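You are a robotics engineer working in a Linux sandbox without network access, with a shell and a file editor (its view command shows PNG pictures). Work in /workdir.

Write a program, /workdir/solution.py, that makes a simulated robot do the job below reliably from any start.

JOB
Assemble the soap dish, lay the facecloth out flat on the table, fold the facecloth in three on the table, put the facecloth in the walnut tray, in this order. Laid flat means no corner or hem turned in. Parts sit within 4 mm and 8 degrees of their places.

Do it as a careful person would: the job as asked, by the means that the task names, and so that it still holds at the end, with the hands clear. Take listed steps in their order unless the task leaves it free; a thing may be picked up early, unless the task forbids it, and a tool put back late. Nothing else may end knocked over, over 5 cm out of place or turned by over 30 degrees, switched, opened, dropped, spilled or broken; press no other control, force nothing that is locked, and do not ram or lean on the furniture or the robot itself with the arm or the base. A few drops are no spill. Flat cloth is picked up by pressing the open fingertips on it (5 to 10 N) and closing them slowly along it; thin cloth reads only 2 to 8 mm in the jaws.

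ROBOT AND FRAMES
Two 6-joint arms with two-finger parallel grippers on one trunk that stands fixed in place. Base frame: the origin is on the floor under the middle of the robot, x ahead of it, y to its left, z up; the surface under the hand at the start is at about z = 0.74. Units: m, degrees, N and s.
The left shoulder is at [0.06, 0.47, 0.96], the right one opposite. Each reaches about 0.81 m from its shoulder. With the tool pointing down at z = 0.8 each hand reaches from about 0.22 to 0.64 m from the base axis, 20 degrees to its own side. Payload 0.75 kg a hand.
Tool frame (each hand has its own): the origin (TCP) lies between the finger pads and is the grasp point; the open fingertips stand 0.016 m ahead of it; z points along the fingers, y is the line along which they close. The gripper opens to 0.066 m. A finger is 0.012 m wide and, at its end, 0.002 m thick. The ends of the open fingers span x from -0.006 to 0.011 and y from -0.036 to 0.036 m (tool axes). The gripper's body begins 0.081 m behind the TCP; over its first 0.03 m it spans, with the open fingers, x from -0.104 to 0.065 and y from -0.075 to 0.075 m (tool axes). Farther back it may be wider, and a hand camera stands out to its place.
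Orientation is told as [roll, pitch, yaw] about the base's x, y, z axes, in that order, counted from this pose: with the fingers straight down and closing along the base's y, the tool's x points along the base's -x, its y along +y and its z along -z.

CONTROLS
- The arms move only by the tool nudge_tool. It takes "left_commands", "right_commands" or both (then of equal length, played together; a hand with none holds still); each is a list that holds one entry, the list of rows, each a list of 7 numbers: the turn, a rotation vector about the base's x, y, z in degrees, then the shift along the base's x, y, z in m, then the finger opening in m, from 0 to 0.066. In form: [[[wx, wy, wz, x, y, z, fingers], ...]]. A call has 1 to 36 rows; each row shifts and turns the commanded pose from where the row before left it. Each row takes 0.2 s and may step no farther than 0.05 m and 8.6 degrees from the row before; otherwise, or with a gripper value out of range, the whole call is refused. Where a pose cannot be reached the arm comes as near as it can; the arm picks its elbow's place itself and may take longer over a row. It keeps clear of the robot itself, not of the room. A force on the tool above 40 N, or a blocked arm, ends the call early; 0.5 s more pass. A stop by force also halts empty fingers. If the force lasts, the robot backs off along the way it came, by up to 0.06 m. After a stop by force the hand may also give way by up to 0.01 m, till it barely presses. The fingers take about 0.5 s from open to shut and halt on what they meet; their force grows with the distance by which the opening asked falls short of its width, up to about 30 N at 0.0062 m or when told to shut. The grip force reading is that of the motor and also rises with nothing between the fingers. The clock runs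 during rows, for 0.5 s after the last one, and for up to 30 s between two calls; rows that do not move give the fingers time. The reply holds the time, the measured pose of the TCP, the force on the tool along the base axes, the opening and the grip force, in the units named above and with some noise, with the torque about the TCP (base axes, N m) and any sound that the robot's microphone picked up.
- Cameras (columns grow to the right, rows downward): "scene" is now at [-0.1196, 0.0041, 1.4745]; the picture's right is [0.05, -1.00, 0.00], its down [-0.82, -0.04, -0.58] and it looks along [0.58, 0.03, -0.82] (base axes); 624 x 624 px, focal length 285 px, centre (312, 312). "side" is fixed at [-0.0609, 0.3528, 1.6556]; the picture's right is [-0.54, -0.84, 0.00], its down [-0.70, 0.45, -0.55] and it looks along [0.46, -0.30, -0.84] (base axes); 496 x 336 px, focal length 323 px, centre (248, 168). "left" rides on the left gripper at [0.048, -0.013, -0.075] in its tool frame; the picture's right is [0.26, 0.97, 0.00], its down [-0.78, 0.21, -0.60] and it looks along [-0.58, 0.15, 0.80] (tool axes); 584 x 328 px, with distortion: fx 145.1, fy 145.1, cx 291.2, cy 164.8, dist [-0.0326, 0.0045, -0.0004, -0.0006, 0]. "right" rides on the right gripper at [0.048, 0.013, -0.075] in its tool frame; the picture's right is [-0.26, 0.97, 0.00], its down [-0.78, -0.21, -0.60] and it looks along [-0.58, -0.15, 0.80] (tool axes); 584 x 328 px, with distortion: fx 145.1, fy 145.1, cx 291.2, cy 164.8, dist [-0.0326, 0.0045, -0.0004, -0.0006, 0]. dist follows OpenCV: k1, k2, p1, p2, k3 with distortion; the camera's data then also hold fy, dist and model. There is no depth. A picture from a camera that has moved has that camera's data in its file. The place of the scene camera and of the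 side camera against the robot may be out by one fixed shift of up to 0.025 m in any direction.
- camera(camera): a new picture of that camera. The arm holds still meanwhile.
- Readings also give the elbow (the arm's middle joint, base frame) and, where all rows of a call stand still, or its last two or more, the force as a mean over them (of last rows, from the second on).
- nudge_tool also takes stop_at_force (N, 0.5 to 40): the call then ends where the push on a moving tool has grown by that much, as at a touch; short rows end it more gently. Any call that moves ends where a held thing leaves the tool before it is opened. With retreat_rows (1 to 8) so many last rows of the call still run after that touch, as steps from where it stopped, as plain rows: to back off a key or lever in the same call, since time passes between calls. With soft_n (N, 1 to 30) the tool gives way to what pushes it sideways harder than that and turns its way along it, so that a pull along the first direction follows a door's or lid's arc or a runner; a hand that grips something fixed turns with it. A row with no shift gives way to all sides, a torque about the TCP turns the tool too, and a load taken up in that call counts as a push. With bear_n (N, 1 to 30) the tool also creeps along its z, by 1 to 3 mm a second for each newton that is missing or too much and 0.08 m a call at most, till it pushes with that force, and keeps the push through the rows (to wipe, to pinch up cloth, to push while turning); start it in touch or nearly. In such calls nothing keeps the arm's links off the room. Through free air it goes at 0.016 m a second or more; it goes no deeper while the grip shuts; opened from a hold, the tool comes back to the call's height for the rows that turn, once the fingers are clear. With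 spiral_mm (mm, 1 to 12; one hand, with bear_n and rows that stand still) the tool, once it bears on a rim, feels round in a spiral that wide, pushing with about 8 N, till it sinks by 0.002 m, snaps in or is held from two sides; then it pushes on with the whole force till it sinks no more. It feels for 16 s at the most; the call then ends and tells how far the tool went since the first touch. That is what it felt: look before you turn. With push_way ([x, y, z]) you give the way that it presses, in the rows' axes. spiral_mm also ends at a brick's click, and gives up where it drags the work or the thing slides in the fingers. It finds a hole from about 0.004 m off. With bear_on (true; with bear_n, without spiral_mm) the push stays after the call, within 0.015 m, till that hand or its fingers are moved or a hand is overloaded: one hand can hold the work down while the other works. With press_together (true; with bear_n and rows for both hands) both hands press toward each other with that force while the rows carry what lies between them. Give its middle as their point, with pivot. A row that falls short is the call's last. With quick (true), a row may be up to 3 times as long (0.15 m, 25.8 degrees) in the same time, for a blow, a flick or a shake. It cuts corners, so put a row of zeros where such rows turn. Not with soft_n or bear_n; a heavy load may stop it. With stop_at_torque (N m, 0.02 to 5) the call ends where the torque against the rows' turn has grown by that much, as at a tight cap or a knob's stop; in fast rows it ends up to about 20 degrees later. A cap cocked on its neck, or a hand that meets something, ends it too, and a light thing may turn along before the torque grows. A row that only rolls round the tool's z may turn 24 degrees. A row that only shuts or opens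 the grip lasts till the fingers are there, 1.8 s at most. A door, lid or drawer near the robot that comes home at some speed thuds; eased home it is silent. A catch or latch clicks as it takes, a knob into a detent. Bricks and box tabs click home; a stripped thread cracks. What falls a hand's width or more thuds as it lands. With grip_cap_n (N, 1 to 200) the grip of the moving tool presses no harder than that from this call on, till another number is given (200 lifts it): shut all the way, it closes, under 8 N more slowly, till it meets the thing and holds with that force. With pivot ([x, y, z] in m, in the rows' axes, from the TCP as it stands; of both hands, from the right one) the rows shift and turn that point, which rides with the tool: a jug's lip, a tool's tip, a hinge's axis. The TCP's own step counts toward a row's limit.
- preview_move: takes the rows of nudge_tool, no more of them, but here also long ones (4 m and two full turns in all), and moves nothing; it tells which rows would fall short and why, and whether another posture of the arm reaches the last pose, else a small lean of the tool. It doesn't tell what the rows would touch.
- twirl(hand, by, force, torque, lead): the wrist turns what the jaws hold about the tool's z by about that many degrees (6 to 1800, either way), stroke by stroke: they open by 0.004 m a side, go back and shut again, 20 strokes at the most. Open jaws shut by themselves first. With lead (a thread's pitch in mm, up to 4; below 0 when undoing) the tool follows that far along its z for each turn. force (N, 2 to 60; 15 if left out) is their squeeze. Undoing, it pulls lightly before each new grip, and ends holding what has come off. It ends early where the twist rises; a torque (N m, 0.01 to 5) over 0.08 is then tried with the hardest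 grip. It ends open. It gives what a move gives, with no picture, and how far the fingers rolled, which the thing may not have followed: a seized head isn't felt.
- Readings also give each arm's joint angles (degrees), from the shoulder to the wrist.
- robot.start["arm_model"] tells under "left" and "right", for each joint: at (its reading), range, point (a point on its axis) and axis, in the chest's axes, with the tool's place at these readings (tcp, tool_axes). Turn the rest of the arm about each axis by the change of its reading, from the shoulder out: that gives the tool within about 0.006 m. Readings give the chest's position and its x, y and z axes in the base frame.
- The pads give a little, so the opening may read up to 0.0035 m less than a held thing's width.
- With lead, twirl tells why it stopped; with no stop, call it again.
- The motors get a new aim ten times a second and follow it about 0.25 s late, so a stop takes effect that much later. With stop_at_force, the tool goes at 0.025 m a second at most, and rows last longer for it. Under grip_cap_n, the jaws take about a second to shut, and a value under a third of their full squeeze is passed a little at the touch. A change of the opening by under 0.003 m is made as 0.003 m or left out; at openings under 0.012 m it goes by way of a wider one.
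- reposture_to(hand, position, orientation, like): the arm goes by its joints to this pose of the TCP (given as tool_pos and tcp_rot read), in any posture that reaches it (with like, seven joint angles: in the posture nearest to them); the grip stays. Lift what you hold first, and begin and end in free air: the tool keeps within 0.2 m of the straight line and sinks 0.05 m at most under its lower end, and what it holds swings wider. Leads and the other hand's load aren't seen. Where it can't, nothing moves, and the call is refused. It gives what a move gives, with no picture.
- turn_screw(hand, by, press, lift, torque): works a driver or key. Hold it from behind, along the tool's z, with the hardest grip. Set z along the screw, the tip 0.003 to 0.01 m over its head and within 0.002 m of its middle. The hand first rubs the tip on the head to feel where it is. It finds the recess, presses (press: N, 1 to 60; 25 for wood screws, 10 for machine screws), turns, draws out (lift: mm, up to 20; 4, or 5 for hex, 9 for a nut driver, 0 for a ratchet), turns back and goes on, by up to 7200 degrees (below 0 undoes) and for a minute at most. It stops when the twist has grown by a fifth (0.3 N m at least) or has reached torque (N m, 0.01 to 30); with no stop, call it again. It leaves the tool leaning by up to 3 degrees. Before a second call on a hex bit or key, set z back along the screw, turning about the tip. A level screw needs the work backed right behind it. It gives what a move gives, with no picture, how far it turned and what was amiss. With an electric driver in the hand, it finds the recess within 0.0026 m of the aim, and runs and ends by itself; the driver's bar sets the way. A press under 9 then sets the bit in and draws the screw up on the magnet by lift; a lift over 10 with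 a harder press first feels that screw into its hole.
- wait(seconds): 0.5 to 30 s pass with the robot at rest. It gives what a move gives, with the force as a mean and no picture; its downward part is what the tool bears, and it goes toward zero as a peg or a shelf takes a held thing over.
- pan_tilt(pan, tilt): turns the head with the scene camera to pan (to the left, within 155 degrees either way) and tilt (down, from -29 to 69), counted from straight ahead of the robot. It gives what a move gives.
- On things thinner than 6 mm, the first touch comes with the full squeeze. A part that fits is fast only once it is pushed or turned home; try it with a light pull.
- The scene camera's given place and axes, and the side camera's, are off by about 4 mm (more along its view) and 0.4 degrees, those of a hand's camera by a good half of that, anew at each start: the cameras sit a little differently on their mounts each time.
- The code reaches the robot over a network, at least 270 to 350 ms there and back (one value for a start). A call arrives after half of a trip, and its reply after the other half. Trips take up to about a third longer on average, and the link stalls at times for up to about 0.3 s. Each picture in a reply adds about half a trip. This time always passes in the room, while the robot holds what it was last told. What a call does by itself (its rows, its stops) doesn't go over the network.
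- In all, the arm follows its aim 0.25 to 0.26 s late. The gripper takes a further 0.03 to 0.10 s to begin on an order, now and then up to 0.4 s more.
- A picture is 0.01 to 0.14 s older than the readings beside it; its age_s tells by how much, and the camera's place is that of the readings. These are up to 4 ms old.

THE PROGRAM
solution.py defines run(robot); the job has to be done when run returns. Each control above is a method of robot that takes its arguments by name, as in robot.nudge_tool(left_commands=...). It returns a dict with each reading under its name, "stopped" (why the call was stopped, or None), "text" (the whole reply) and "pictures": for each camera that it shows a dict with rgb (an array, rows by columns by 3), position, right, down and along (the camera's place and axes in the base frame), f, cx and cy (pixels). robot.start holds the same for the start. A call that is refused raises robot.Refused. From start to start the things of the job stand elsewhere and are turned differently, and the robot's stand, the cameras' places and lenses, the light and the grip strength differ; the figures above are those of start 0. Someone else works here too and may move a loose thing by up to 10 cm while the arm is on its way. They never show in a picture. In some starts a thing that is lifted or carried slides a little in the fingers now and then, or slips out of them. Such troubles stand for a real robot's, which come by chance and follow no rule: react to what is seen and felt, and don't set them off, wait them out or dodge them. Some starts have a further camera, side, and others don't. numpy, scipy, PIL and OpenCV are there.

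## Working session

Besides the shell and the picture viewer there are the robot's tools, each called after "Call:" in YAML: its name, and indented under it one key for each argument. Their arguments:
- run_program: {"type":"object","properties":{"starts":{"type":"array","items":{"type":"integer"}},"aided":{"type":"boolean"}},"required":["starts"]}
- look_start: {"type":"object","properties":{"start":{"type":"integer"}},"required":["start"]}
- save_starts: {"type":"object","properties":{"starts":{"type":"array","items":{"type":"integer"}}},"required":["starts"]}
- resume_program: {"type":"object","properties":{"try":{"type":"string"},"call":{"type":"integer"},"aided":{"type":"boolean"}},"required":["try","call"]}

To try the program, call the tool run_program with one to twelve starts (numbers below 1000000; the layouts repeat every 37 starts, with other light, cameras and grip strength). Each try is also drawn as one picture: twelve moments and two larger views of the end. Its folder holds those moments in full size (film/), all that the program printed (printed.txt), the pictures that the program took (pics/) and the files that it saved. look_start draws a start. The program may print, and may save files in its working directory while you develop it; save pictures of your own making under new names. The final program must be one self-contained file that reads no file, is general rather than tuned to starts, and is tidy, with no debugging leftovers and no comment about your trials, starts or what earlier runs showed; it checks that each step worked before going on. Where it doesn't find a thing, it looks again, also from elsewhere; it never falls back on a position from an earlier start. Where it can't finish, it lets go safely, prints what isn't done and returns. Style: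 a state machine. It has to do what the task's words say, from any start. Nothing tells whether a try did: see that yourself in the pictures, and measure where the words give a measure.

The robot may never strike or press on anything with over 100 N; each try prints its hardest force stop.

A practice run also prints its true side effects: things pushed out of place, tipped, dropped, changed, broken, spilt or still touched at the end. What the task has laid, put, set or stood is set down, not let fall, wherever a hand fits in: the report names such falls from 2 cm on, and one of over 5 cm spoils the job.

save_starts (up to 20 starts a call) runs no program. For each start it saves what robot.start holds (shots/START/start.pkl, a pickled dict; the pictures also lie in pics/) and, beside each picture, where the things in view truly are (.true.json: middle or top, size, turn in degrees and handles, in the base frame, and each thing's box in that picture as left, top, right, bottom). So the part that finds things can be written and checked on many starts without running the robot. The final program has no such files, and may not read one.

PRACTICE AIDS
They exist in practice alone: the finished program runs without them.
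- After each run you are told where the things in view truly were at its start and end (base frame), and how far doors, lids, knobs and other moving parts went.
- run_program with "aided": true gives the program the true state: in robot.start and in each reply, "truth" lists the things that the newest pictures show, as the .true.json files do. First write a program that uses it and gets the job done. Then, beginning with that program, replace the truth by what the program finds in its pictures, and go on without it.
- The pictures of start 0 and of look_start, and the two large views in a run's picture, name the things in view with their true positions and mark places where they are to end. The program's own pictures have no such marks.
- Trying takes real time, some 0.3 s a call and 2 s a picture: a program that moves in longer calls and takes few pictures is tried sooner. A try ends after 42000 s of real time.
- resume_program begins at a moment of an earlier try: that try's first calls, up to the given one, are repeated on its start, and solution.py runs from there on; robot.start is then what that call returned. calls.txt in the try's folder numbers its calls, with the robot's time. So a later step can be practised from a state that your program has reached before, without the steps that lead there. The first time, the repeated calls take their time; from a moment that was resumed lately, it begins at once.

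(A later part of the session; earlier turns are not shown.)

```bash
cd /workdir && cat dev/a_motion.py dev/c_eyes.py dev/e_base.py
```

```text
import contextlib
import copy
import functools

import cv2
import numpy as np
from scipy import ndimage, spatial
from scipy.spatial.transform import Rotation

HANDS = ("left", "right")
SIGN = {"left": 1, "right": -1}
UP = np.array([0.0, 0.0, 1.0])

# ---------------------------------------------------------------- the arms

SHOULDER = {"left": np.array([0.06, 0.47, 0.96]), "right": np.array([0.06, -0.47, 0.96])}
UPPER_ARM, UPPER_ARM_BEND, FOREARM, TOOL_LENGTH = 0.30585, 11.227, 0.3, 0.1997
FINGERTIP = 0.016
OPEN = 0.066
JOINT_GIVE = np.array([0.40, 0.47, 0.24, 2.5, 1.15, 2.5])                # degrees per N m
FRICTION_RISING = np.array([-0.25, -1.45, -1.4, -0.05, -0.25, -0.04])   # N m, refined on the way
FRICTION_FALLING = np.array([0.2, 2.6, 1.85, 0.05, 0.25, 0.02])


LOG = []  # DEV


def unit(v):
    v = np.asarray(v, float)
    return v / max(np.linalg.norm(v), 1e-12)


def heading(v):
    return float(np.degrees(np.arctan2(v[1], v[0])))


def way(degrees):
    return np.array([np.cos(np.radians(degrees)), np.sin(np.radians(degrees))])


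def wrap(degrees, period=360.0):
    return (degrees + period / 2) % period - period / 2


def at(xy, z):
    return np.array([xy[0], xy[1], z], float)


def turn(vector):
    return Rotation.from_rotvec(vector, degrees=True).as_matrix()


def turn_between(start, end):
    return Rotation.from_matrix(end @ start.T).as_rotvec(degrees=True)


def rot_z(degrees):
    c, s = way(degrees)
    return np.array([[c, -s, 0], [s, c, 0], [0, 0, 1.0]])


def rot_y(degrees):
    c, s = way(degrees)
    return np.array([[c, 0, s], [0, 1.0, 0], [-s, 0, c]])


def pointing(yaw, lean=0.0, toward=0.0):
    """Tool axes with the fingers down, turned by yaw, their tips then leant toward a heading."""
    c, s = way(toward)
    return turn(lean * np.array([s, -c, 0.0])) @ rot_z(yaw) @ np.diag([-1.0, 1.0, -1.0])


def forward(hand, q):
    """TCP place, tool axes, and each joint's axis and a point on it."""
    waist = rot_z(q[0])
    elbow = SHOULDER[hand] + UPPER_ARM * (waist @ rot_y(q[1] + UPPER_ARM_BEND))[:, 2]
    forearm = waist @ rot_y(q[1] + q[2])
    wrist = elbow + FOREARM * forearm[:, 2]
    rolled = forearm @ rot_z(q[3])
    tool = rolled @ rot_y(q[4]) @ rot_z(q[5])
    axes = np.array([UP, waist[:, 1], waist[:, 1], forearm[:, 2], rolled[:, 1], tool[:, 2]])
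    points = np.array([SHOULDER[hand], SHOULDER[hand], elbow, wrist, wrist, wrist])
    return wrist + TOOL_LENGTH * tool[:, 2], tool, axes, points


def inverse(hand, position, tool):
    w = position - TOOL_LENGTH * tool[:, 2] - SHOULDER[hand]
    d = np.linalg.norm(w)
    slope = np.degrees(np.arctan2(np.hypot(w[0], w[1]), w[2]))
    above = np.degrees(np.arccos(np.clip((UPPER_ARM**2 + d * d - FOREARM**2) / (2 * UPPER_ARM * d), -1, 1)))
    below = np.degrees(np.arccos(np.clip((FOREARM**2 + d * d - UPPER_ARM**2) / (2 * FOREARM * d), -1, 1)))
    shoulder = slope - above - UPPER_ARM_BEND
    m = (rot_z(heading(w)) @ rot_y(slope + below)).T @ tool
    return np.array([heading(w), shoulder, slope + below - shoulder, heading(m[:2, 2]),
                     np.degrees(np.arccos(np.clip(m[2, 2], -1, 1))), heading([-m[2, 0], m[2, 1]])])


def lean_of(tool):
    return float(np.degrees(np.arccos(np.clip(-tool[2, 2], -1, 1))))


def reachable(hand, position, tool):
    """Whether the joints keep clear of their limits; the shoulder comes nearer to its own once the tool leans far."""
    q = inverse(hand, position, tool)
    shoulder = np.interp(lean_of(tool), (28, 42), (60, 67))
    return -60 < q[1] < shoulder and 42 < q[2] < 160 and abs(q[3]) < 120 and 15 < q[4] < 116 and abs(q[5]) < 165


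def reaching(hand, position, yaw, lean=0):
    """The most upright tool axes with this yaw that the arm can hold at a place."""
    outward = heading(position - SHOULDER[hand])
    for degrees in range(lean, 85):
        tool = pointing(yaw, degrees, outward)
        if reachable(hand, position, tool):
            return tool
    return pointing(yaw, 60, outward)


class Arms:
    """Moves both hands along paths, leading each joint by what its friction holds back."""

    def __init__(self, robot):
        self.robot = robot
        self.reply = robot.start
        self.offsets = {h: np.zeros(6) for h in HANDS}
        self.jaw = {h: 0.0 if self.reply[h + "_gripper_force"] > 8 else min(self.width(h), OPEN) for h in HANDS}
        self.friction = {h: {1: FRICTION_RISING.copy(), -1: FRICTION_FALLING.copy()} for h in HANDS}

    def joints(self, hand):
        """The joint angles as the motors read them."""
        turned = Rotation.from_euler("xyz", self.reply[hand + "_tcp_rot"], degrees=True).as_matrix()
        return inverse(hand, np.array(self.reply[hand + "_tool_pos"], float), turned @ pointing(0))

    def pose(self, hand):
        return forward(hand, self.joints(hand) + self.offsets[hand])[:2]

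    def position(self, hand):
        return self.pose(hand)[0]

    def tool(self, hand):
        return self.pose(hand)[1]

    def width(self, hand):
        return float(self.reply[hand + "_grip_width"])

    def torques(self, hand):
        _, _, axes, points = forward(hand, self.joints(hand))
        arm = np.cross(axes[:3], points[3] - points[:3]) @ np.array(self.reply[hand + "_force"], float)
        return np.r_[arm, axes[3:] @ np.array(self.reply[hand + "_wrist_torque"], float)]

    def send(self, rows, **options):
        count = max(len(r) for r in rows.values())
        rows = {h: [[float(x) for x in row] for row in r] + [[0.0] * 6 + [float(r[-1][6])]] * (count - len(r))
                for h, r in rows.items()}
        for first in range(0, count, 36):
            part = {h: r[first:first + 36] for h, r in rows.items()}
            self.reply = self.robot.nudge_tool(**{h + "_commands": [r] for h, r in part.items()}, **options)
            self.jaw.update({h: r[-1][6] for h, r in part.items()})
            if self.reply["stopped"] or "out of reach" in self.reply["text"]:
                return False
        return True

    def wait(self, seconds):
        self.reply = self.robot.wait(seconds=seconds)

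    def unflip(self, hand, position, tool):
        """Takes an arm whose wrist is straight or bent the wrong way to a pose, in its usual posture."""
        if self.reply[hand + "_joint angles"][5] < 8:
            mirror = -SIGN[hand]
            like = np.insert(inverse(hand, position, tool) * [mirror, 1, 1, mirror, 1, mirror], 2, 0)
            turned = Rotation.from_matrix(tool @ pointing(0).T).as_euler("xyz", degrees=True)
            with contextlib.suppress(self.robot.Refused):
                self.reply = self.robot.reposture_to(hand=hand, position=position.tolist(),
                                                     orientation=turned.tolist(), like=like.tolist())

    def follow(self, paths, step=0.025, twist=6.0, jaw=None, settle=False, free=True, ease=1, **options):
        """paths: for each hand the same number of (position, tool axes), passed together."""
        poses = {h: [self.pose(h)] for h in paths}
        for goals in zip(*paths.values()):
            legs = {h: (poses[h][-1], p - poses[h][-1][0], turn_between(poses[h][-1][1], tool))
                    for h, (p, tool) in zip(paths, goals)}
            count = int(np.ceil(max(max(np.linalg.norm(shift) / step, np.linalg.norm(spin) / twist, 1e-6)
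                                    for _, shift, spin in legs.values())))
            for h, ((p, tool), shift, spin) in legs.items():
                poses[h] += [(p + shift * k / count, turn(spin * k / count) @ tool) for k in range(1, count + 1)]
        rows, runs = {}, {}
        for h in paths:
            rows[h], runs[h] = self.lead(h, poses[h])
        rows = self.within_limits(rows, ease)
        rows = {h: [list(s) + [self.jaw[h] if jaw is None else jaw] for s in r] for h, r in rows.items()}
        before = {h: (self.joints(h), self.torques(h)) for h in paths}  # DEV
        done = self.send(rows, **options)
        if settle:
            self.wait(0.5)
        for h in paths:  # DEV
            LOG.append(dict(hand=h, q0=before[h][0], t0=before[h][1], q1=self.joints(h), t1=self.torques(h), goal=inverse(h, *poses[h][-1]) - self.offsets[h], run=runs[h], settle=settle, rise=self.friction[h][1].copy(), fall=self.friction[h][-1].copy(), width=self.width(h)))  # DEV
        if done and free:
            for h in paths:
                torques = self.torques(h)
                for j in np.flatnonzero(np.abs(runs[h]) > (0.8 if settle else 3.0)):
                    known = self.friction[h][int(np.sign(runs[h][j]))]
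                    known[j] += (0.8 if settle else 0.3) * np.clip(torques[j] - known[j], -0.6, 0.6)
        return done

    def lead(self, hand, poses):
        """Steps of the commanded pose that make the real one pass these poses; each joint's last run."""
        lag = -JOINT_GIVE * self.torques(hand)
        rising, falling = (-JOINT_GIVE * self.friction[hand][s] for s in (1, -1))
        q = inverse(hand, *poses[0]) - self.offsets[hand]
        position, tool = forward(hand, q + lag)[:2]
        steps, run = [], np.zeros(6)
        for pose in poses[1:]:
            change = wrap(inverse(hand, *pose) - self.offsets[hand] - q)
            q = q + change
            run = np.where(run * change > 0, run + change, change)
            lag = np.clip(lag, falling, rising)
            lag = lag + (np.where(change > 0, rising, falling) - lag) * np.minimum(np.abs(change) / 0.25, 1.0)
            new_position, new_tool = forward(hand, q + lag)[:2]
            steps.append(np.r_[turn_between(tool, new_tool), new_position - position])
            position, tool = new_position, new_tool
        return steps, run

    @staticmethod
    def within_limits(rows, ease):
        cut = {h: [] for h in rows}
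        for steps in zip(*rows.values()):
            count = int(max(max(np.linalg.norm(s[:3]) / 8.4, np.linalg.norm(s[3:]) / 0.048) for s in steps)) + ease
            for h, s in zip(rows, steps):
                cut[h] += [s / count] * count
        return cut

    def go(self, goals, within=None, tries=3, **options):
        """Moves each hand to a (position, tool axes); with `within`, corrects till it is that near."""
        done = self.follow({h: [g] for h, g in goals.items()}, **options)
        for _ in range(tries if within and done else 0):
            off = {h: [g] for h, g in goals.items() if np.linalg.norm(self.position(h) - g[0]) > within}
            if not off:
                break
            self.follow(off)
        return done

    def jaws(self, hands, opening, rows=1, **options):
        return self.send({h: [[0.0] * 6 + [w] for w in np.linspace(self.jaw[h], opening, rows + 1)[1:]]
                          for h in hands}, **options)
from b_vision import *  # JOIN

# ---------------------------------------------------------------- the cameras and the arms' errors

PARTS = ("dish", "rack", "soap")
TRAYS = ("grey tray", "walnut tray")
TRAY_FLOOR = TABLE + 0.006
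LEAST_SCORE = {"dish": 0.92, "rack": 0.72, "soap": 0.72}    # any lit patch between shadows is somewhat like the dish
ASIDE = {h: (SHOULDER[h] + [0.2, side * 0.22, 0.09], pointing(side * 20)) for h, side in SIGN.items()}
JOINT_SPREAD = [1.5, 0.8, 1.0, 3.0, 2.0, 3.0]
MOUNT_SPREAD = {"scene": [0.015] * 3 + [0.4] * 3, "left": [0.0004] * 3 + [0.23] * 3, "right": [0.0004] * 3 + [0.23] * 3}


def viewpoint(hand, target, distance, yaw, lean=0.0, toward=180.0):
    """A pose from which the hand's camera sees `target` clear of the fingers, as near as the arm gets."""
    for _ in range(40):
        tool = pointing(yaw, lean, toward)
        position = target - tool @ [0.048 - 0.1 * distance, 0.0, distance - 0.075]
        if reachable(hand, position, tool):
            break
        outward = lean * way(toward) + 3 * way(heading(target - SHOULDER[hand]))
        lean, toward = np.linalg.norm(outward), heading(outward)
    return position, tool


def camera_pose(view, mounts, offsets):
    eye, axes = mounts[view.camera]
    if view.camera not in HANDS:
        return eye, axes
    position, tool = forward(view.camera, view.joints + offsets[view.camera])[:2]
    return position + tool @ eye, axes @ tool.T


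def nudged(pose, by):
    return pose[0] + by[:3], pose[1] @ turn(by[3:])


class Eyes:
    """Takes pictures and gives each the place that its camera truly had."""

    def __init__(self, arms):
        self.arms = arms
        views = {camera: View(arms.robot.start["pictures"][camera]) for camera in MOUNT_SPREAD}
        self.mounts = {"scene": (views["scene"].eye, views["scene"].axes)}
        self.given_mounts = {}
        for hand in HANDS:
            position, tool = arms.pose(hand)
            self.given_mounts[hand] = self.mounts[hand] = ((views[hand].eye - position) @ tool, views[hand].axes @ tool)

    def look(self, camera):
        return self.view(camera, self.arms.robot.camera(camera=camera)["pictures"][camera])

    def view(self, camera, picture):
        view = View(picture)
        view.camera = camera
        if camera in HANDS:
            eye, axes = self.given_mounts[camera]
            tool = view.axes.T @ axes
            view.joints = inverse(camera, view.eye - tool @ eye, tool)
            view.hide_fingers()
        view.eye, view.axes = camera_pose(view, self.mounts, self.arms.offsets)
        return view

    def measure_mount(self, hand, views):
        """Finds a hand camera's true place on its tool from where it sees the open fingertips."""
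        eye, axes = self.given_mounts[hand]
        tips = Thing("fingertips", np.zeros(3), np.eye(3))
        bare = [copy.copy(view) for view in views]
        for view in bare:
            view.clear = np.ones_like(view.clear)
        shift, _, shares = fit(lambda x: [(v, eye + x, axes, tips) for v in bare], [0.003] * 3, (12, 8, 5, 3, 2))
        self.mount_dev = (shift, shares)  # DEV
        if max(shares) > 0.5:
            self.mounts[hand] = (eye + shift, axes)

    def calibrate(self, views, things):
        """Finds the errors of both arms and of the scene camera with which all pictures show the same things.

        Returns the things where they truly are, and how much outline was met by each camera and of each thing."""
        for hand in HANDS:
            self.measure_mount(hand, [view for view in views if view.camera == hand])
        seen = []
        for view in views:
            view.eye, view.axes = camera_pose(view, self.mounts, self.arms.offsets)
            for thing in filter(view.shows, things.values()):
                found = find(view, thing.name, thing.foot, 0.08)
                if found:
                    found = found.moved([0, 0, 180 * (found.axes[:, 0] @ thing.axes[:, 0] < 0)])
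                    share, _, edges = refine_from_afar(view, found)
                    if share > 0.35:
                        seen.append((view, thing.name, edges))
        spread = np.r_[JOINT_SPREAD * 2, np.ravel(list(MOUNT_SPREAD.values())), [0.05, 0.05, 10.0] * len(things),
                       ([0.0003] * 3 + [0.06] * 3) * len(views)]

        def unpack(x):
            joints, mounts, moves, plays = np.split(x, np.cumsum([12, 18, 3 * len(things)]))
            return ({c: nudged(self.mounts[c], by) for c, by in zip(MOUNT_SPREAD, mounts.reshape(-1, 6))},
                    dict(zip(HANDS, joints.reshape(-1, 6))),
                    {n: things[n].moved(by) for n, by in zip(things, moves.reshape(-1, 3))}, plays.reshape(-1, 6))

        def model(x):
            mounts, offsets, placed, plays = unpack(x)
            poses = {view: nudged(camera_pose(view, mounts, offsets), play) for view, play in zip(views, plays)}
            return [(view, *poses[view], placed[name]) for view, name, _ in seen]

        met = dict.fromkeys([*MOUNT_SPREAD, *things], 0.0)
        if not seen:
            return things, met
        numbers, _, shares = fit(model, spread, (3, 2), [edges for _, _, edges in seen])
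        self.mounts, self.arms.offsets, placed, _ = unpack(numbers)
        self.shares = [(views.index(v), n[:4], round(s, 2)) for (v, n, _), s in zip(seen, shares)]  # DEV
        for (view, name, _), share in zip(seen, shares):
            met[view.camera] += share
            met[name] += share * (view.camera in HANDS)
        return placed, met


def refine_from_afar(view, thing):
    """Fits a thing to a picture whose camera may not be quite where it is thought to be."""
    tilts = [0.008, 4.0, 4.0] if view.camera in HANDS else [0.012, 0.4, 0.4]
    return refine(view, thing, [0.01, 0.01, 4.0] + tilts, (8, 6, 4, 2))


def find(view, name, centre, reach, foot_z=TRAY_FLOOR, sure=False):
    """Roughly where a picture shows a thing, judged by its colours and by its outline, or None."""
    if name in TRAYS:
        likeness, thing = search_tray(view, name, centre, reach)
        return thing if likeness > 0.4 else None
    scores = {}
    for _ in range(3):
        likeness, thing = search(view.without(*scores), name, foot_z, centre, reach)
        if thing is None:
            break
        scores[thing] = likeness + 0.5 * refine_from_afar(view, thing)[0]
        if scores[thing] > 1:
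            return thing
    best = max(scores, key=scores.get, default=None)
    return best if best and not sure and scores[best] > LEAST_SCORE[name] else None
from d_cloth import *  # JOIN

# ---------------------------------------------------------------- finding the things on the table


class GiveUp(Exception):
    """The job can't be taken further."""


class Station:
    """The arms, the cameras and what is known of the things on the table."""

    def __init__(self, robot):
        self.arms = Arms(robot)
        self.eyes = Eyes(self.arms)
        self.things = {}
        self.leaflet = np.zeros((0, 2))
        self.hands_first = False

    def travel(self, goals, **options):
        """A move through free air, taken up again more slowly if it was stopped."""
        for step in (0.03, 0.02, 0.012):
            for hand in goals:
                self.arms.unflip(hand, *ASIDE[hand])
            if self.arms.go(goals, step=step, **options):
                return True
        return False

    def find_things(self, view):
        """Adds the things that a picture shows and that aren't known yet."""
        for name in ("soap", "dish", "rack") + TRAYS:
            near = [t.foot for t in self.things.values() if "walnut tray" not in (name, t.name)]
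            if name not in self.things:
                thing = find(view, name, *((near[0], 0.28) if near else ((MIDDLE, 0.0), 0.65)))
                if thing:
                    self.things[name] = thing

    def look_round(self):
        """Finds things with the scene camera and the hands' cameras, the later ones looking for what is missing."""
        self.travel(ASIDE, jaw=OPEN)
        scene = self.eyes.look("scene")
        if not self.hands_first:
            self.find_things(scene)
        for hand, target in (("left", (0.28, 0.24)), ("right", (0.36, -0.36)), ("left", (0.3, 0.05))):
            if len(self.things) < len(PARTS + TRAYS):
                self.travel({**ASIDE, hand: viewpoint(hand, at(target, TABLE), 0.3, 0, 15)})
                self.find_things(self.eyes.look(hand))
        if self.hands_first:
            self.find_things(scene)
        return scene

    def track(self, view, name):
        """Follows a tray that has been moved, and what is in it; whether it has."""
        known = self.things[name]
        share, found, _ = refine(view, search_tray(view, name, known.foot, 0.25)[1], (0.01, 0.01, 4.0), (8, 6, 4, 2))
        shift = max(np.linalg.norm(found.foot - known.foot), 0.003 * abs(wrap(found.yaw - known.yaw, 180)))
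        if shift < 0.008 or share < max(refine(view, known, (0.002, 0.002, 0.5), (3, 2))[0] + 0.1, 0.33):
            return False
        print("   moved:", name, known.foot, found.foot)  # DEV
        found = found.moved([0, 0, 180 * (found.axes[:, 0] @ known.axes[:, 0] < 0)])
        for other, thing in self.things.items():
            if other == name or known.distance(thing.foot) < 0:
                self.things[other] = thing.within(known.foot, known.axes).out_of(found.foot, found.axes)
        return True

    def tour(self):
        """Pictures of both trays from each hand, for the calibration."""
        grey, walnut = (self.things[name].foot for name in TRAYS)
        views = []
        for poses in ({"left": (grey, 0.28, -5, 12), "right": (walnut, 0.36, 0, 22)},
                      {"left": (grey, 0.22, -35, 15, 90), "right": (walnut, 0.30, -65, 10, -60)},
                      {"left": (walnut, 0.48, 0, 35, -90)}, {"right": (grey, 0.36, 0, 30, 90)}):
            self.travel({**ASIDE, **{hand: viewpoint(hand, *pose) for hand, pose in poses.items()}})
            views += [self.eyes.look(hand) for hand in poses]
        return views

    def moved_since(self, scene):
        """Whether any thing has been moved since this picture of the scene camera."""
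        self.travel(ASIDE)
        later = self.eyes.look("scene")
        for name, thing in self.things.items():
            before, after = (find(view, name, thing.foot, 0.12) for view in (scene, later))
            if before and (after is None or np.linalg.norm(before.foot - after.foot) > 0.008):
                print("   moved:", name)  # DEV
                return True
        return False

    def survey(self):
        """Finds all rigid things and calibrates the arms and cameras on them; whether that worked.

        Where a thing is missing or no hand's camera confirms it, the next survey begins with the other cameras."""
        self.things = {}
        scene = self.look_round()
        if len(self.things) == len(PARTS + TRAYS):
            views = self.tour()
            if self.moved_since(scene):
                return False
            self.things, met = self.eyes.calibrate([scene] + views, self.things)
            print("   met", {k: round(v, 1) for k, v in met.items()})  # DEV
            confirmed = self.hands_first or all(met[name] for name in self.things)
            if confirmed and min(met[camera] for camera in MOUNT_SPREAD) > 1.5:
                return True
        self.hands_first = not self.hands_first
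        return False
```

```bash
cd /workdir && cat dev/b_vision.py; cat dev/rerun.py dev/replay.py dev/dbg.py dev/sheet.py dev/t_asm.py dev/x_dish.py
```

```text
from a_motion import *  # JOIN

# ---------------------------------------------------------------- pictures

TABLE = 0.74
FARTHEST = 0.72
MIDDLE, DEPTH = 0.4, 0.19       # things are looked for this near to this x, between the robot's deck and the leaflet
MIX = np.array([[1 / 3, 2, 0], [1 / 3, -2, 2], [1 / 3, 0, -2]], np.float32)


def shades(rgb):
    """Brightness, redness and yellowness on a log scale, where light and colour cast only add."""
    return np.log(np.asarray(rgb, np.float32) + 12) @ MIX


class View:
    """A picture with its camera. The rows of `axes` are the picture's right, down and along."""

    def __init__(self, picture):
        self.rgb = np.asarray(picture["rgb"], np.float32)
        self.shades = shades(cv2.GaussianBlur(self.rgb, (0, 0), 0.6))
        self.eye = np.array(picture["position"], float)
        u, _, v = np.linalg.svd(np.array([picture["right"], picture["down"], picture["along"]], float))
        self.axes = u @ v
        self.lens = np.array([[picture["f"], 0, picture["cx"] - 0.5],
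                              [0, picture.get("fy", picture["f"]), picture["cy"] - 0.5], [0, 0, 1]])
        self.dist = np.array(picture.get("dist", np.zeros(5)), float)
        self.clear = np.ones(self.rgb.shape[:2], np.float32)

    def posed(self, eye, axes):
        view = copy.copy(self)
        view.eye, view.axes = eye, axes
        return view

    def hide_fingers(self):
        """Marks the black fingers, which reach in from the lower edge of a hand camera's picture."""
        dark = (cv2.blur(self.rgb, (3, 3)).max(2) < 62).astype(np.uint8)
        dark[:int(0.3 * len(dark))] = 0
        bulk = cv2.morphologyEx(dark, cv2.MORPH_OPEN, np.ones((9, 9), np.uint8))
        labels = cv2.connectedComponents(bulk)[1]
        fingers = np.isin(labels, labels[-12][labels[-12] > 0]).astype(np.uint8)
        for _ in range(14):
            fingers = cv2.dilate(fingers, np.ones((3, 3), np.uint8)) & dark
        self.clear = 1.0 - cv2.dilate(fingers, np.ones((7, 7), np.uint8)).astype(np.float32)

    def without(self, *things):
        """The same view with whatever lies behind these things hidden."""
        view = copy.copy(self)
        view.clear = self.clear.copy()
        for thing in things:
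            rim = thing.shape.sides()[0]
            pixels = self.pixels(thing.foot + np.vstack([rim, rim + thing.shape.size[2] * UP]) @ thing.axes.T)
            hull = cv2.convexHull(np.int32(np.round(pixels)))
            cv2.polylines(cv2.fillConvexPoly(view.clear, hull, 0.0), [hull], True, 0.0, 3)
        return view

    def in_sight(self, thing):
        """The share of a thing's outline that nothing hides."""
        points, _, _, weights = thing.shape.outline((self.eye - thing.foot) @ thing.axes)
        clear = self.sample(self.clear, self.pixels(thing.foot + points @ thing.axes.T)[None])[0] > 0.99
        return weights[clear].sum() / weights.sum()

    def shows(self, thing):
        return self.sample(self.clear, self.pixels(np.c_[thing.corners(), [thing.foot[2]] * 4])[None]).sum() > 1.5

    def wood(self):
        """The shades of the bare table top in this picture."""
        pixels = Plan((0.45, 0.0), 0.4, 0.008).pixels(self, TABLE)
        seen = self.sample(self.shades, pixels)[self.sample(self.clear, pixels) > 0.9]
        wood = seen[(seen[:, 0] > 4.6) & (seen[:, 2] > 0.15)]
        return np.median(wood, axis=0) if len(wood) > 50 else shades(WOOD)

    def pixels(self, points, eye=None, axes=None):
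        d = (np.asarray(points, float) - (self.eye if eye is None else eye)) @ (self.axes if axes is None else axes).T
        depth = np.maximum(d[..., 2], 0.3 * np.hypot(d[..., 0], d[..., 1]) + 1e-9)
        x, y = d[..., 0] / depth, d[..., 1] / depth
        k1, k2, p1, p2, k3 = self.dist
        r2 = x * x + y * y
        gain = 1 + r2 * (k1 + r2 * (k2 + r2 * k3))
        x, y = x * gain + 2 * p1 * x * y + p2 * (r2 + 2 * x * x), y * gain + p1 * (r2 + 2 * y * y) + 2 * p2 * x * y
        return np.stack([self.lens[0, 0] * x + self.lens[0, 2], self.lens[1, 1] * y + self.lens[1, 2]], -1)

    def on_level(self, pixels, z):
        flat = cv2.undistortPoints(np.asarray(pixels, float).reshape(-1, 1, 2), self.lens, self.dist)[:, 0]
        rays = np.c_[flat, np.ones(len(flat))] @ self.axes
        return self.eye + rays * ((z - self.eye[2]) / np.minimum(rays[:, 2:], -1e-3))

    def sample(self, image, pixels):
        pixels = np.asarray(pixels, np.float32)
        return cv2.remap(image, pixels[..., 0], pixels[..., 1], cv2.INTER_LINEAR, borderValue=0)


class Plan:
    """A square of the table seen from straight above: rows run along x, columns along y."""

    def __init__(self, centre, half, grain, yaw=0.0):
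        self.centre, self.grain = np.array(centre[:2], float), grain
        self.middle = int(round(half / grain))
        self.turn = rot_z(yaw)[:2, :2]

    def places(self, cells):
        return self.centre + (np.asarray(cells, float) - self.middle) * self.grain @ self.turn.T

    def cells(self, places):
        return (np.asarray(places, float)[..., :2] - self.centre) @ self.turn / self.grain + self.middle

    def grid(self):
        return self.places(np.moveaxis(np.indices((2 * self.middle + 1,) * 2), 0, -1))

    def beyond(self, first, shape):
        """Which cells of a block lie where no thing is looked for."""
        return np.abs(self.places(first + np.moveaxis(np.indices(shape), 0, -1))[..., 0] - MIDDLE) > DEPTH

    def pixels(self, view, z):
        grid = self.grid()
        return view.pixels(np.dstack([grid, np.full(grid.shape[:2], z)]))


# ---------------------------------------------------------------- rigid things

GREY, WOOD, WHITE, SHADOW = (130, 133, 138), (205, 170, 120), (232, 229, 225), (50, 48, 45)


class Shape:
    """A rounded box standing on its foot. `tell` weighs the shades so that the box is the higher."""

    def __init__(self, size, colour, tell, corner, rounding=0.0, taper=0.0, grounds=(GREY, WOOD)):
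        self.size, self.colour, self.tell = np.array(size), colour, np.array(tell, np.float32)
        self.corner, self.rounding, self.taper, self.grounds = corner, rounding, taper, grounds
        self.count = (self.size / 2 - corner) / 0.002

    def profile(self, colours, wood):
        """From the colours along lines across its outline, a value that falls where they leave it."""
        return colours / colours.max(1, keepdims=True) @ MIX @ self.tell

    def pattern(self, x, y, ground):
        inside = (np.abs(x) < self.size[0] / 2) & (np.abs(y) < self.size[1] / 2)
        return np.where(inside[..., None], self.colour, ground)

    def sides(self):
        """Points of the footprint's straight sides and their outward normals."""
        points, normals = [], []
        for k in (0, 1):
            run = self.size[1 - k] / 2 - self.corner
            along = np.linspace(-run, run, int(np.clip(round(self.count[1 - k]), 8, 30)))
            for sign in (-1, 1):
                points.append(np.outer(along, np.eye(3)[1 - k]) + sign * self.size[k] / 2 * np.eye(3)[k])
                normals.append(np.tile(sign * np.eye(3)[k], (len(along), 1)))
        return np.vstack(points), np.vstack(normals)

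    def outline(self, eye):
        """Points of the outline seen from `eye`, their tangents, outward normals and weights."""
        points, normals = self.sides()
        top = points + (self.size[2] - self.rounding) * UP - self.rounding * normals
        foot = points + self.rounding * UP - (self.rounding + self.taper) * normals
        tangents = np.cross(UP, normals)
        facing = np.einsum("ij,ij->i", np.cross(tangents, top - foot), eye - top) > 0
        core = np.where(facing[:, None], foot, top)
        across = np.cross(tangents, eye - core)
        across /= np.linalg.norm(across, axis=1, keepdims=True)
        return core + self.rounding * across, tangents, across, np.where(facing, 0.35, 1.0)


class Slats(Shape):
    """The rack: four slats on two cross bars."""
    WIDTH, PITCH = 0.010, 0.016

    def profile(self, colours, wood):
        _, red, yellow = np.moveaxis(np.log(colours) @ MIX - wood, -1, 0)
        bamboo = colours.mean(-1) * np.clip((yellow + 0.55) / 0.45, 0, 1)
        return bamboo / np.maximum(bamboo.max(1, keepdims=True), 0.5 * np.exp(wood[0]))

    def pattern(self, x, y, ground):
        inside = (np.abs(x) < self.size[0] / 2) & (np.abs(y) < self.size[1] / 2)
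        slat = np.abs(y % self.PITCH - self.PITCH / 2) < self.WIDTH / 2
        gap = 0.75 * np.array(SHADOW) + 0.25 * np.array(ground)
        return np.where(inside[..., None], np.where(slat[..., None], self.colour, gap), ground)

    def outline(self, eye):
        points, normals = [], []
        for middle in (np.arange(4) - 1.5) * self.PITCH:
            for sign in (-1, 1):
                for x in np.linspace(-0.048, 0.048, 14):
                    points.append([x, middle + sign * self.WIDTH / 2, self.size[2]])
                    normals.append([0, sign, 0])
                for y in (-0.002, 0, 0.002):
                    points.append([sign * self.size[0] / 2, middle + y, self.size[2]])
                    normals.append([sign, 0, 0])
        points, normals = np.array(points), np.array(normals, float)
        facing = np.einsum("ij,ij->i", normals, eye - points) > 0.004
        return points, np.cross(UP, normals), normals, np.where(facing, 0.15, 1.0) * (1 + 2 * np.abs(normals[:, 0]))


class Bar(Shape):
    """The soap, told by its pink, or by the white to which glare burns it."""

    def profile(self, colours, wood):
        burnt = np.clip((colours.min(-1) - 240) / 24, 0, 1)
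        return np.maximum(np.log(colours) @ MIX @ self.tell, -0.05) + 0.18 * burnt


class Fingertips:
    """The edges of the open fingers near their tips, in the tool's axes."""

    @staticmethod
    def profile(colours, wood):
        return -(colours / colours.max(1, keepdims=True)).mean(-1)

    @staticmethod
    def outline(eye):
        far, near = np.array([-0.0006, 0.0324, 0.015]), np.array([0.0094, 0.0326, 0.015])
        lines = [(far, near, (0, 0, 1), np.linspace(0.3, 0.7, 4)),
                 (far, (-0.0122, 0.0355, -0.02), (-1, 0, 0), np.linspace(0.1, 0.8, 8)),
                 (near, (0.0112, 0.048, -0.004), (1, 0, 0), np.linspace(0.15, 0.8, 8))]
        rows = [(mirror * (start + share * (end - start)), mirror * unit(end - start), outward)
                for mirror in np.array([[1, 1, 1], [1, -1, 1]])
                for start, end, outward, shares in lines for share in shares]
        return *np.moveaxis(np.array(rows), 1, 0), np.ones(len(rows))


SHAPES = {
    "fingertips": Fingertips,
    "dish": Shape((0.1177, 0.0694, 0.0183), WHITE, (1.0, 0.0, -0.6), 0.012, 0.001, 0.002),
    "rack": Slats((0.105, 0.058, 0.0203), (215, 190, 130), (0.8, 0.0, 0.6), 0.0, grounds=(GREY, WOOD, WHITE)),
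    "soap": Bar((0.0745, 0.0463, 0.024), (232, 170, 175), (0.0, 1.0, -0.6), 0.009, 0.0057),
    "grey tray": Shape((0.150, 0.290, 0.013), GREY, (0.0, -0.4, -0.8), 0.02, 0.001, 0.003, (WOOD,)),
    "walnut tray": Shape((0.348, 0.188, 0.025), (110, 75, 58), (-0.5, 0.9, -0.5), 0.025, 0.002, 0.001, (WOOD,)),
}


class Thing:
    """A shape at a place: `foot` is the middle of its underside, `axes` its own axes as columns."""

    def __init__(self, name, foot, axes):
        self.name, self.shape = name, SHAPES[name]
        self.foot, self.axes = np.array(foot, float), axes

    @property
    def yaw(self):
        return wrap(heading(self.axes[:, 0]), 180)

    @property
    def tilt(self):
        return float(np.degrees(np.arccos(min(abs(self.axes[2, 2]), 1.0))))

    @property
    def top(self):
        return self.foot + self.shape.size[2] * self.axes[:, 2]

    def level(self, z):
        return Thing(self.name, at(self.foot, z), rot_z(self.yaw))

    def moved(self, by):
        """The thing moved by x, y, yaw and, if they are given, by z, roll and pitch."""
        x, y, yaw, z, roll, pitch = np.r_[by, np.zeros(6 - len(by))]
        return Thing(self.name, self.foot + [x, y, z], turn([roll, pitch, yaw]) @ self.axes)

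    def shifted(self, by):
        """The thing moved along its own axes."""
        return Thing(self.name, self.foot + self.axes @ by, self.axes)

    def within(self, origin, axes):
        """The same thing told in another frame."""
        return Thing(self.name, (self.foot - origin) @ axes, axes.T @ self.axes)

    def out_of(self, origin, axes):
        return Thing(self.name, origin + axes @ self.foot, axes @ self.axes)

    def corners(self, margin=0.0):
        half = self.shape.size[:2] / 2 + margin
        return self.foot[:2] + (np.array([[1, 1], [-1, 1], [-1, -1], [1, -1]]) * half) @ self.axes[:2, :2].T

    def distance(self, places):
        """How far places on the table lie outside its footprint."""
        own = np.abs((np.asarray(places)[..., :2] - self.foot[:2]) @ self.axes[:2, :2])
        beyond = own - self.shape.size[:2] / 2 + self.shape.corner
        return np.linalg.norm(np.maximum(beyond, 0), axis=-1) + np.minimum(beyond.max(-1), 0) - self.shape.corner


def search(view, name, foot_z, centre, reach, yaws=range(-90, 90, 6)):
    """Best match of a shape's pattern within `reach` of a place: (likeness up to 1, Thing)."""
    shape = SHAPES[name]
    grain = 0.002 if shape.size[0] * shape.size[1] < 0.02 else 0.005
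    half = np.round((shape.size[:2] / 2 + 5 * grain) / grain).astype(int)
    x, y = np.meshgrid(*[np.arange(-h, h + 1) * grain for h in half], indexing="ij")
    patterns = [shades(cv2.GaussianBlur(shape.pattern(x, y, g).astype(np.float32), (0, 0), 0.9)) for g in shape.grounds]
    whole = Plan(centre, reach + np.linalg.norm(half) * grain, grain)
    pixels = whole.pixels(view, foot_z + 0.8 * shape.size[2])
    clear = view.sample(view.clear, pixels)[..., None]
    seen = view.sample(view.shades, pixels)
    filled = np.where((clear > 0.9) & (whole.grid()[..., :1] < FARTHEST), seen, shades(shape.grounds[0]))
    best = (-1.0, None)
    for yaw in yaws:
        plan = Plan(centre, whole.middle * grain, grain, yaw)
        spin = cv2.getRotationMatrix2D((whole.middle,) * 2, -yaw, 1.0)
        image = cv2.warpAffine(filled, spin, filled.shape[:2], borderMode=cv2.BORDER_REPLICATE)
        span = int(reach / grain)
        low = whole.middle - span - half
        image = image[low[0]:image.shape[0] - low[0], low[1]:image.shape[1] - low[1]]
        mean = cv2.blur(image, tuple(2 * half[::-1] + 1))
        spread = np.sqrt(np.maximum(cv2.blur(image * image, tuple(2 * half[::-1] + 1)) - mean * mean, 0).sum(2))
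        spread = spread[half[0]:-half[0], half[1]:-half[1]]
        off_table = plan.beyond(low + half, spread.shape)
        for pattern in patterns:
            contrast = np.sqrt(pattern.var((0, 1)).sum())
            likeness = cv2.matchTemplate(image, pattern, cv2.TM_CCOEFF_NORMED)
            likeness *= np.minimum(spread / (0.6 * contrast), 1)
            hue = (mean[half[0]:-half[0], half[1]:-half[1]] - pattern.mean((0, 1)))[..., 1:]
            likeness -= np.maximum(np.linalg.norm(hue, axis=2) - 0.35, 0) + off_table
            cell = np.unravel_index(np.argmax(likeness), likeness.shape)
            if likeness[cell] > best[0]:
                best = (float(likeness[cell]), Thing(name, at(plan.places(low + half + cell), foot_z), rot_z(yaw)))
    return best


def search_tray(view, name, centre, reach):
    """Where a tray's footprint covers most of its colour, with bare table round it: (likeness, Thing)."""
    size, grain = SHAPES[name].size, 0.005
    plan = Plan(centre, reach + 0.23, grain)
    pixels = plan.pixels(view, TABLE + 0.7 * size[2])
    light, red, yellow = np.moveaxis(view.sample(view.shades, pixels) - view.wood, -1, 0)
    if name == "walnut tray":
        tray, other = (light < -0.25) & (red > 0.08) & (red - yellow > 0.15), (light > -0.22) & (red > -0.7)
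    else:
        tray, other = (yellow < -0.27) & (light > -0.75) & (red > -0.7), (yellow > -0.2) & (light > -1.0)
    seen = (view.sample(view.clear, pixels) > 0.9) & (plan.grid()[..., 0] < FARTHEST)
    votes = (tray.astype(np.float32) - other) * seen
    best = (-1.0, None)
    for yaw in range(-90, 90, 3):
        outside = (np.abs(Plan((0, 0), 0.23, grain, -yaw).grid()) - size[:2] / 2).max(-1)
        inner, ring = outside < 0, (outside >= 0) & (outside < 0.025)
        pattern = np.float32(0.65 * inner / inner.sum() - 0.35 * ring / ring.sum())
        likeness = cv2.matchTemplate(votes, pattern, cv2.TM_CCORR)
        likeness -= plan.beyond(len(inner) // 2, likeness.shape)
        cell = np.array(np.unravel_index(np.argmax(likeness), likeness.shape))
        if likeness.max() > best[0]:
            best = (float(likeness.max()), Thing(name, at(plan.places(cell + len(inner) // 2), TABLE), rot_z(yaw)))
    return best


def find_edges(view, thing, span):
    """Where the picture has an edge within `span` pixels of each point of a thing's outline.

    Returns the points (in the thing's axes), the edges' pixels, their normals and their weights."""
    points, tangents, outward, weights = thing.shape.outline((view.eye - thing.foot) @ thing.axes)
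    place = lambda p: view.pixels(thing.foot + p @ thing.axes.T)
    pixels = place(points)
    along = place(points + 0.001 * tangents) - pixels
    normals = along[:, ::-1] * [1, -1] / np.maximum(np.linalg.norm(along, axis=1, keepdims=True), 1e-9)
    normals *= np.where(np.einsum("ij,ij->i", normals, place(points + 0.001 * outward) - pixels) < 0, -1, 1)[:, None]
    offsets = np.arange(-span - 1.5, span + 1.51, 0.5)
    lines = pixels[:, None] + offsets[:, None] * normals[:, None]
    side = normals[:, None, ::-1] * [1, -1]
    colours = 12 + sum(view.sample(view.rgb, lines + k * side) for k in (-1, 0, 1)) / 3
    profile = thing.shape.profile(colours, view.wood)
    fall = profile[:, :-4] - profile[:, 4:]
    offsets = offsets[2:-2]
    peak = 1 + np.argmax((fall * np.exp(-0.5 * (offsets / span) ** 2))[:, 1:-1], axis=1)
    rows = np.arange(len(peak))
    before, height, after = (fall[rows, peak + k] for k in (-1, 0, 1))
    shift = offsets[peak] + 0.25 * np.clip((after - before) / np.maximum(2 * height - before - after, 1e-6), -2, 2)
    clear = view.sample(view.clear, lines)[rows, peak + 2] * view.sample(view.clear, pixels[:, None])[:, 0] > 0.99
    weights = weights * np.clip(height / 0.15, 0, 1) * (height > 0.05)
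    keep = clear & (weights > 0)
    return points[keep], (pixels + shift[:, None] * normals)[keep], normals[keep], weights[keep]


def fit(model, spread, spans=(8, 5, 3, 2), known=None):
    """Fits numbers, each 0 give or take its `spread`, so that outlines meet the pictures' edges.

    model(numbers) gives a list of (view, eye, camera axes, thing); `known` edges of theirs are met first.
    Returns the numbers and, for each of that list, its edges and the share of its outline that met them."""
    spread = np.asarray(spread, float)
    numbers = np.zeros(len(spread))

    def misses(x):
        return [np.einsum("ij,ij->i", view.pixels(t.foot + points @ t.axes.T, eye, axes) - pixels, normals)
                for (view, eye, axes, t), (points, pixels, normals, _) in zip(model(x * spread), edges)]

    for span, edges in [(s, known) for s in (60, 20, 6) if known] + [(s, None) for s in spans]:
        edges = edges or [find_edges(view.posed(eye, axes), t, span) for view, eye, axes, t in model(numbers * spread)]
        weights = np.concatenate([e[3] for e in edges])
        now = np.concatenate(misses(numbers))
        slopes = np.stack([np.concatenate(misses(numbers + 1e-3 * e)) - now for e in np.eye(len(spread))], 1) / 1e-3
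        change = np.zeros(len(spread))
        for scale in np.geomspace(span, span / 3, 6):
            trust = 0.5 * weights / (1 + ((now + slopes @ change) / scale) ** 2) ** 2
            normal = slopes.T @ (slopes * trust[:, None]) + np.eye(len(spread))
            change = -np.linalg.solve(normal, slopes.T @ (trust * now) + numbers)
        numbers = numbers + change
    shares = [float(edge[3][np.abs(miss) < 1.0].sum() / t.shape.outline((eye - t.foot) @ t.axes)[3].sum())
              for (_, eye, _, t), miss, edge in zip(model(numbers * spread), misses(numbers), edges)]
    return numbers * spread, edges, shares


def refine(view, thing, spread=(0.006, 0.006, 5.0), spans=(6, 4, 2)):
    """Fits a thing to a picture: (share of its outline that was met, Thing, edges)."""
    by, edges, shares = fit(lambda x: [(view, view.eye, view.axes, thing.moved(x))], spread, spans)
    return shares[0], thing.moved(by), edges[0]
"""replays the assembly logic on the pictures of an unaided run"""
from replay import *
class Out(Exception): pass
def rig(run,cls=None,after=None):
    s,P=station(run,cls)
    keys=[k for k in P if not k.startswith('000')]
    scenes=[k for k in keys if k.endswith('scene')]
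    s.queue=keys[keys.index(scenes[1])+1:]; s.P=P; s.last=None; s.key=None
    a=s.arms; a.q=None
    def look(camera):
        if not s.queue or not s.queue[0].endswith(camera): raise Out('%s wanted, %s next'%(camera,s.queue[:1]))
        s.key=s.queue.pop(0); v=s.eyes.view(camera,P[s.key]); s.last=v
        if camera=='left': a.q=v.joints
        if after: after(s,v)
        return v
    def go(goals,**k):
        if 'left' in goals:
            a.q=inverse('left',*goals['left'])-a.offsets['left']
            if s.queue and s.queue[0].endswith('left'):
                q=s.eyes.view('left',P[s.queue[0]]).joints
                if np.linalg.norm(forward('left',q)[0]-forward('left',a.q)[0])<0.012: a.q=q
        return True
    s.eyes.look=look; a.go=go; a.joints=lambda h:a.q; a.jaws=lambda *x,**k:True
    s.grips=lambda n:True
    return s
def draw(view,things,k=1.5):
    img=cv2.resize(np.uint8(view.rgb[:,:,::-1]),None,fx=k,fy=k,interpolation=cv2.INTER_CUBIC)
    for t,c in things:
        pts=t.shape.outline((view.eye-t.foot)@t.axes)[0]
        for p in view.pixels(t.foot+pts@t.axes.T): cv2.circle(img,tuple(np.int32((p+0.5)*k)),1,c,-1)
    return img
def sheet(ims,cols,f='/workdir/view/s.png'):
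    ims=ims+[ims[0]*0]*(-len(ims)%cols)
    cv2.imwrite(f,np.vstack([np.hstack(ims[i:i+cols]) for i in range(0,len(ims),cols)]))
import sys,glob,json; sys.path.insert(0,'/workdir/dev')
from exp import *
def pic(f):
    p=json.load(open(f[:-4]+'.json')); p['rgb']=cv2.imread(f)[:,:,::-1].copy(); p['cam']=f[:-4].split('_')[-1]; return p
def station(run,cls=None):
    """job calibrated on the survey pictures of an unaided run"""
    cls=cls or Job
    fs=sorted(glob.glob('/workdir/runs/%s/pics/*.png'%run)); ps=[pic(f) for f in fs]
    given=pickle.load(open(sorted(glob.glob('/workdir/runs/033_start7/p02*.pkl'))[0],'rb'))['given']
    class R: start=load(0); Refused=Exception
    s=cls.__new__(cls); init=Eyes.__init__; Eyes.__init__=lambda e,arms:setattr(e,'arms',arms); s.__init__(R); Eyes.__init__=init
    first=[p for f,p in zip(fs,ps) if not f.split('/')[-1].startswith('000')]
    v=View(first[0]); s.eyes.given_mounts=given; s.eyes.mounts=dict(given,scene=(v.eye,v.axes))
    k=[i for i,p in enumerate(first) if p['cam']=='scene'][1]
    views=[s.eyes.view(p['cam'],p) for p in first[:k]]
    for v in views: s.find_things(v)
    s.things,met=s.eyes.calibrate(views,s.things)
    return s,dict(zip([f.split('/')[-1][:-4] for f in fs],ps))
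import pickle, numpy as np
np.set_printoptions(precision=3,suppress=True,linewidth=200)
class Dbg:
    """wraps the robot: saves each picture with readings and truth"""
    def __init__(s,robot):
        s.robot=robot; s.n=0; s.calls=-1; s.truth={}; s.start=robot.start; s.Refused=robot.Refused; s.tag=''; s.take(robot.start); s.r=robot.start; s.extra=lambda:{}
    def take(s,r):
        s.calls+=1
        if 'left_tool_pos' in r: s.r=r
        for t in r.get('truth',[])[::-1]: s.truth[t['name']]=t
        return r
    def __getattr__(s,k):
        f=getattr(s.robot,k); return lambda **kw: s.take(f(**kw))
    def camera(s,camera):
        r=s.take(s.robot.camera(camera=camera)); p=dict(r['pictures'][camera])
        p['reading']={k:v for k,v in s.r.items() if k not in('pictures','text','truth')}; p['truth']=dict(s.truth); p['cam']=camera; p['tag']=s.tag; p.update(s.extra())
        pickle.dump(p,open('p%03d_%s_%s.pkl'%(s.n,camera,s.tag),'wb')); s.n+=1
        return r
    def pic(s,cam,tag='',quiet=False):
        s.tag=tag; s.camera(cam); s.tag=''
        c=s.truth.get('facecloth')
        if c and not quiet: print('   pic',s.n-1,cam,tag,c['own_corners'],c['lies_open'],c['top_z'], {k:v for k,v in c.items() if k not in('own_corners','lies_open','top_z','name','corners','box','centre')})
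    def corners(s): return np.array(s.truth['facecloth']['own_corners'])
    def show(s,tag,hs=('left','right')):
        r=s.r
        print('%-10s t=%.1f stop=%s'%(tag,r['t'],r['stopped']),*['| %s %s %s F%s w%s'%(h[0],r[h+'_tool_pos'],r[h+'_tcp_rot'],r[h+'_force'],r[h+'_grip_width']) for h in hs],*[l for l in r['text'].split('\n') if 'reach' in l or 'sound' in l])
import sys,glob,pickle,cv2,numpy as np
sys.path.insert(0,'/workdir/dev'); from util import project
run=sys.argv[1]; pat=sys.argv[2] if len(sys.argv)>2 else '*'
cols=int(sys.argv[3]) if len(sys.argv)>3 else 4
if run=='last': run=sorted(glob.glob('/workdir/runs/*'))[-1].split('/')[-1][:3]
ds=[d for r in run.split(",") for d in sorted(glob.glob(f"/workdir/runs/{r}" + ("" if "_" in r else "*")))]
fs=[f for d in ds for f in sorted({f for q in pat.split(',') for f in glob.glob(f'{d}/p{q}.pkl')})]
W=1500//cols if cols>2 else 600; H=int(W*0.7)
ims=[]
for f in fs:
    p=pickle.load(open(f,'rb')); im=p['rgb']
    if p['cam']=='scene':
        c=p['truth'].get('facecloth'); u,v=project(p,c['centre'] if c else [0.47,0.0,0.82]).astype(int); k=p['f']/285; w=int(110*k); h=int(77*k); u=np.clip(u,w,624-w); v=np.clip(v,h,624-h)
        im=im[v-h:v+h,u-w:u+w]
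    elif p['cam']!='side': im=im[:,58:526]
    im=cv2.resize(im,(W,H),interpolation=cv2.INTER_CUBIC)
    cv2.putText(im,f.split('/')[-2].split('start')[-1]+' '+f.split('/')[-1][1:-4],(5,15),0,0.45,(255,255,0),1); ims.append(im)
while len(ims)%cols: ims.append(np.zeros_like(ims[0]))
cv2.imwrite('/workdir/view/s.png',np.vstack([np.hstack(ims[i:i+cols]) for i in range(0,len(ims),cols)])[:,:,::-1])
print(ds,len(fs))
import sys,glob,cv2,numpy as np
rows=[]; N=14
for s in sys.argv[1].split(','):
    d=sorted(glob.glob('/workdir/runs/*_start%s'%s))[-1]
    sc=[f.split('/')[-1] for f in sorted(glob.glob(d+'/pics/*_scene.png'))]
    fs=[f for f in sorted(glob.glob(d+'/pics/*_left.png')) if sc[2]<f.split('/')[-1]<sc[3]]
    ims=[]
    for f in fs:
        im=cv2.resize(cv2.imread(f)[30:260,177:407],(118,118),interpolation=cv2.INTER_AREA)
        cv2.putText(im,s+' '+f.split('/')[-1][:3],(2,10),0,0.38,(0,0,255),1); ims.append(im)
    while len(ims)%N: ims.append(0*ims[0])
    rows+=[np.hstack(ims[i:i+N]) for i in range(0,len(ims),N)]
cv2.imwrite('/workdir/view/s.png',np.vstack(rows))
import sys; sys.path.insert(0,'/workdir/dev')
from exp import *
NAMES=dict(dish='china soap dish',rack='bamboo soap rack',soap='pink rose soap')
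def run(robot):
    d,s=begin(robot,DishWork); A=s.arms; H='left'
    def rel():
        T={n:d.truth[NAMES[n]] for n in PARTS}
        for n in ('rack','soap'):
            print('   ',n,'true',(np.subtract(T[n]['centre'],T['dish']['centre'])*1000).round(),wrap(T[n]['yaw']-T['dish']['yaw'],180),T[n]['tilt'],'seen',((s.things[n].foot-s.things['dish'].foot)*1000).round(1),round(s.things[n].yaw-s.things['dish'].yaw,1))
    s.travel(ASIDE)
    for i in range(5):
        d.tag='dish'; ok=s.examine('dish'); rel()
        todo=[n for n in ('rack','soap') if not s.seated(n,0.0025)]
        print(ok,todo,A.reply['t'])
        if not todo or not ok: break
        d.tag=todo[0]
        if s.examine(todo[0]): s.put(todo[0])
    pickle.dump(LOG,open('log.pkl','wb'))
```

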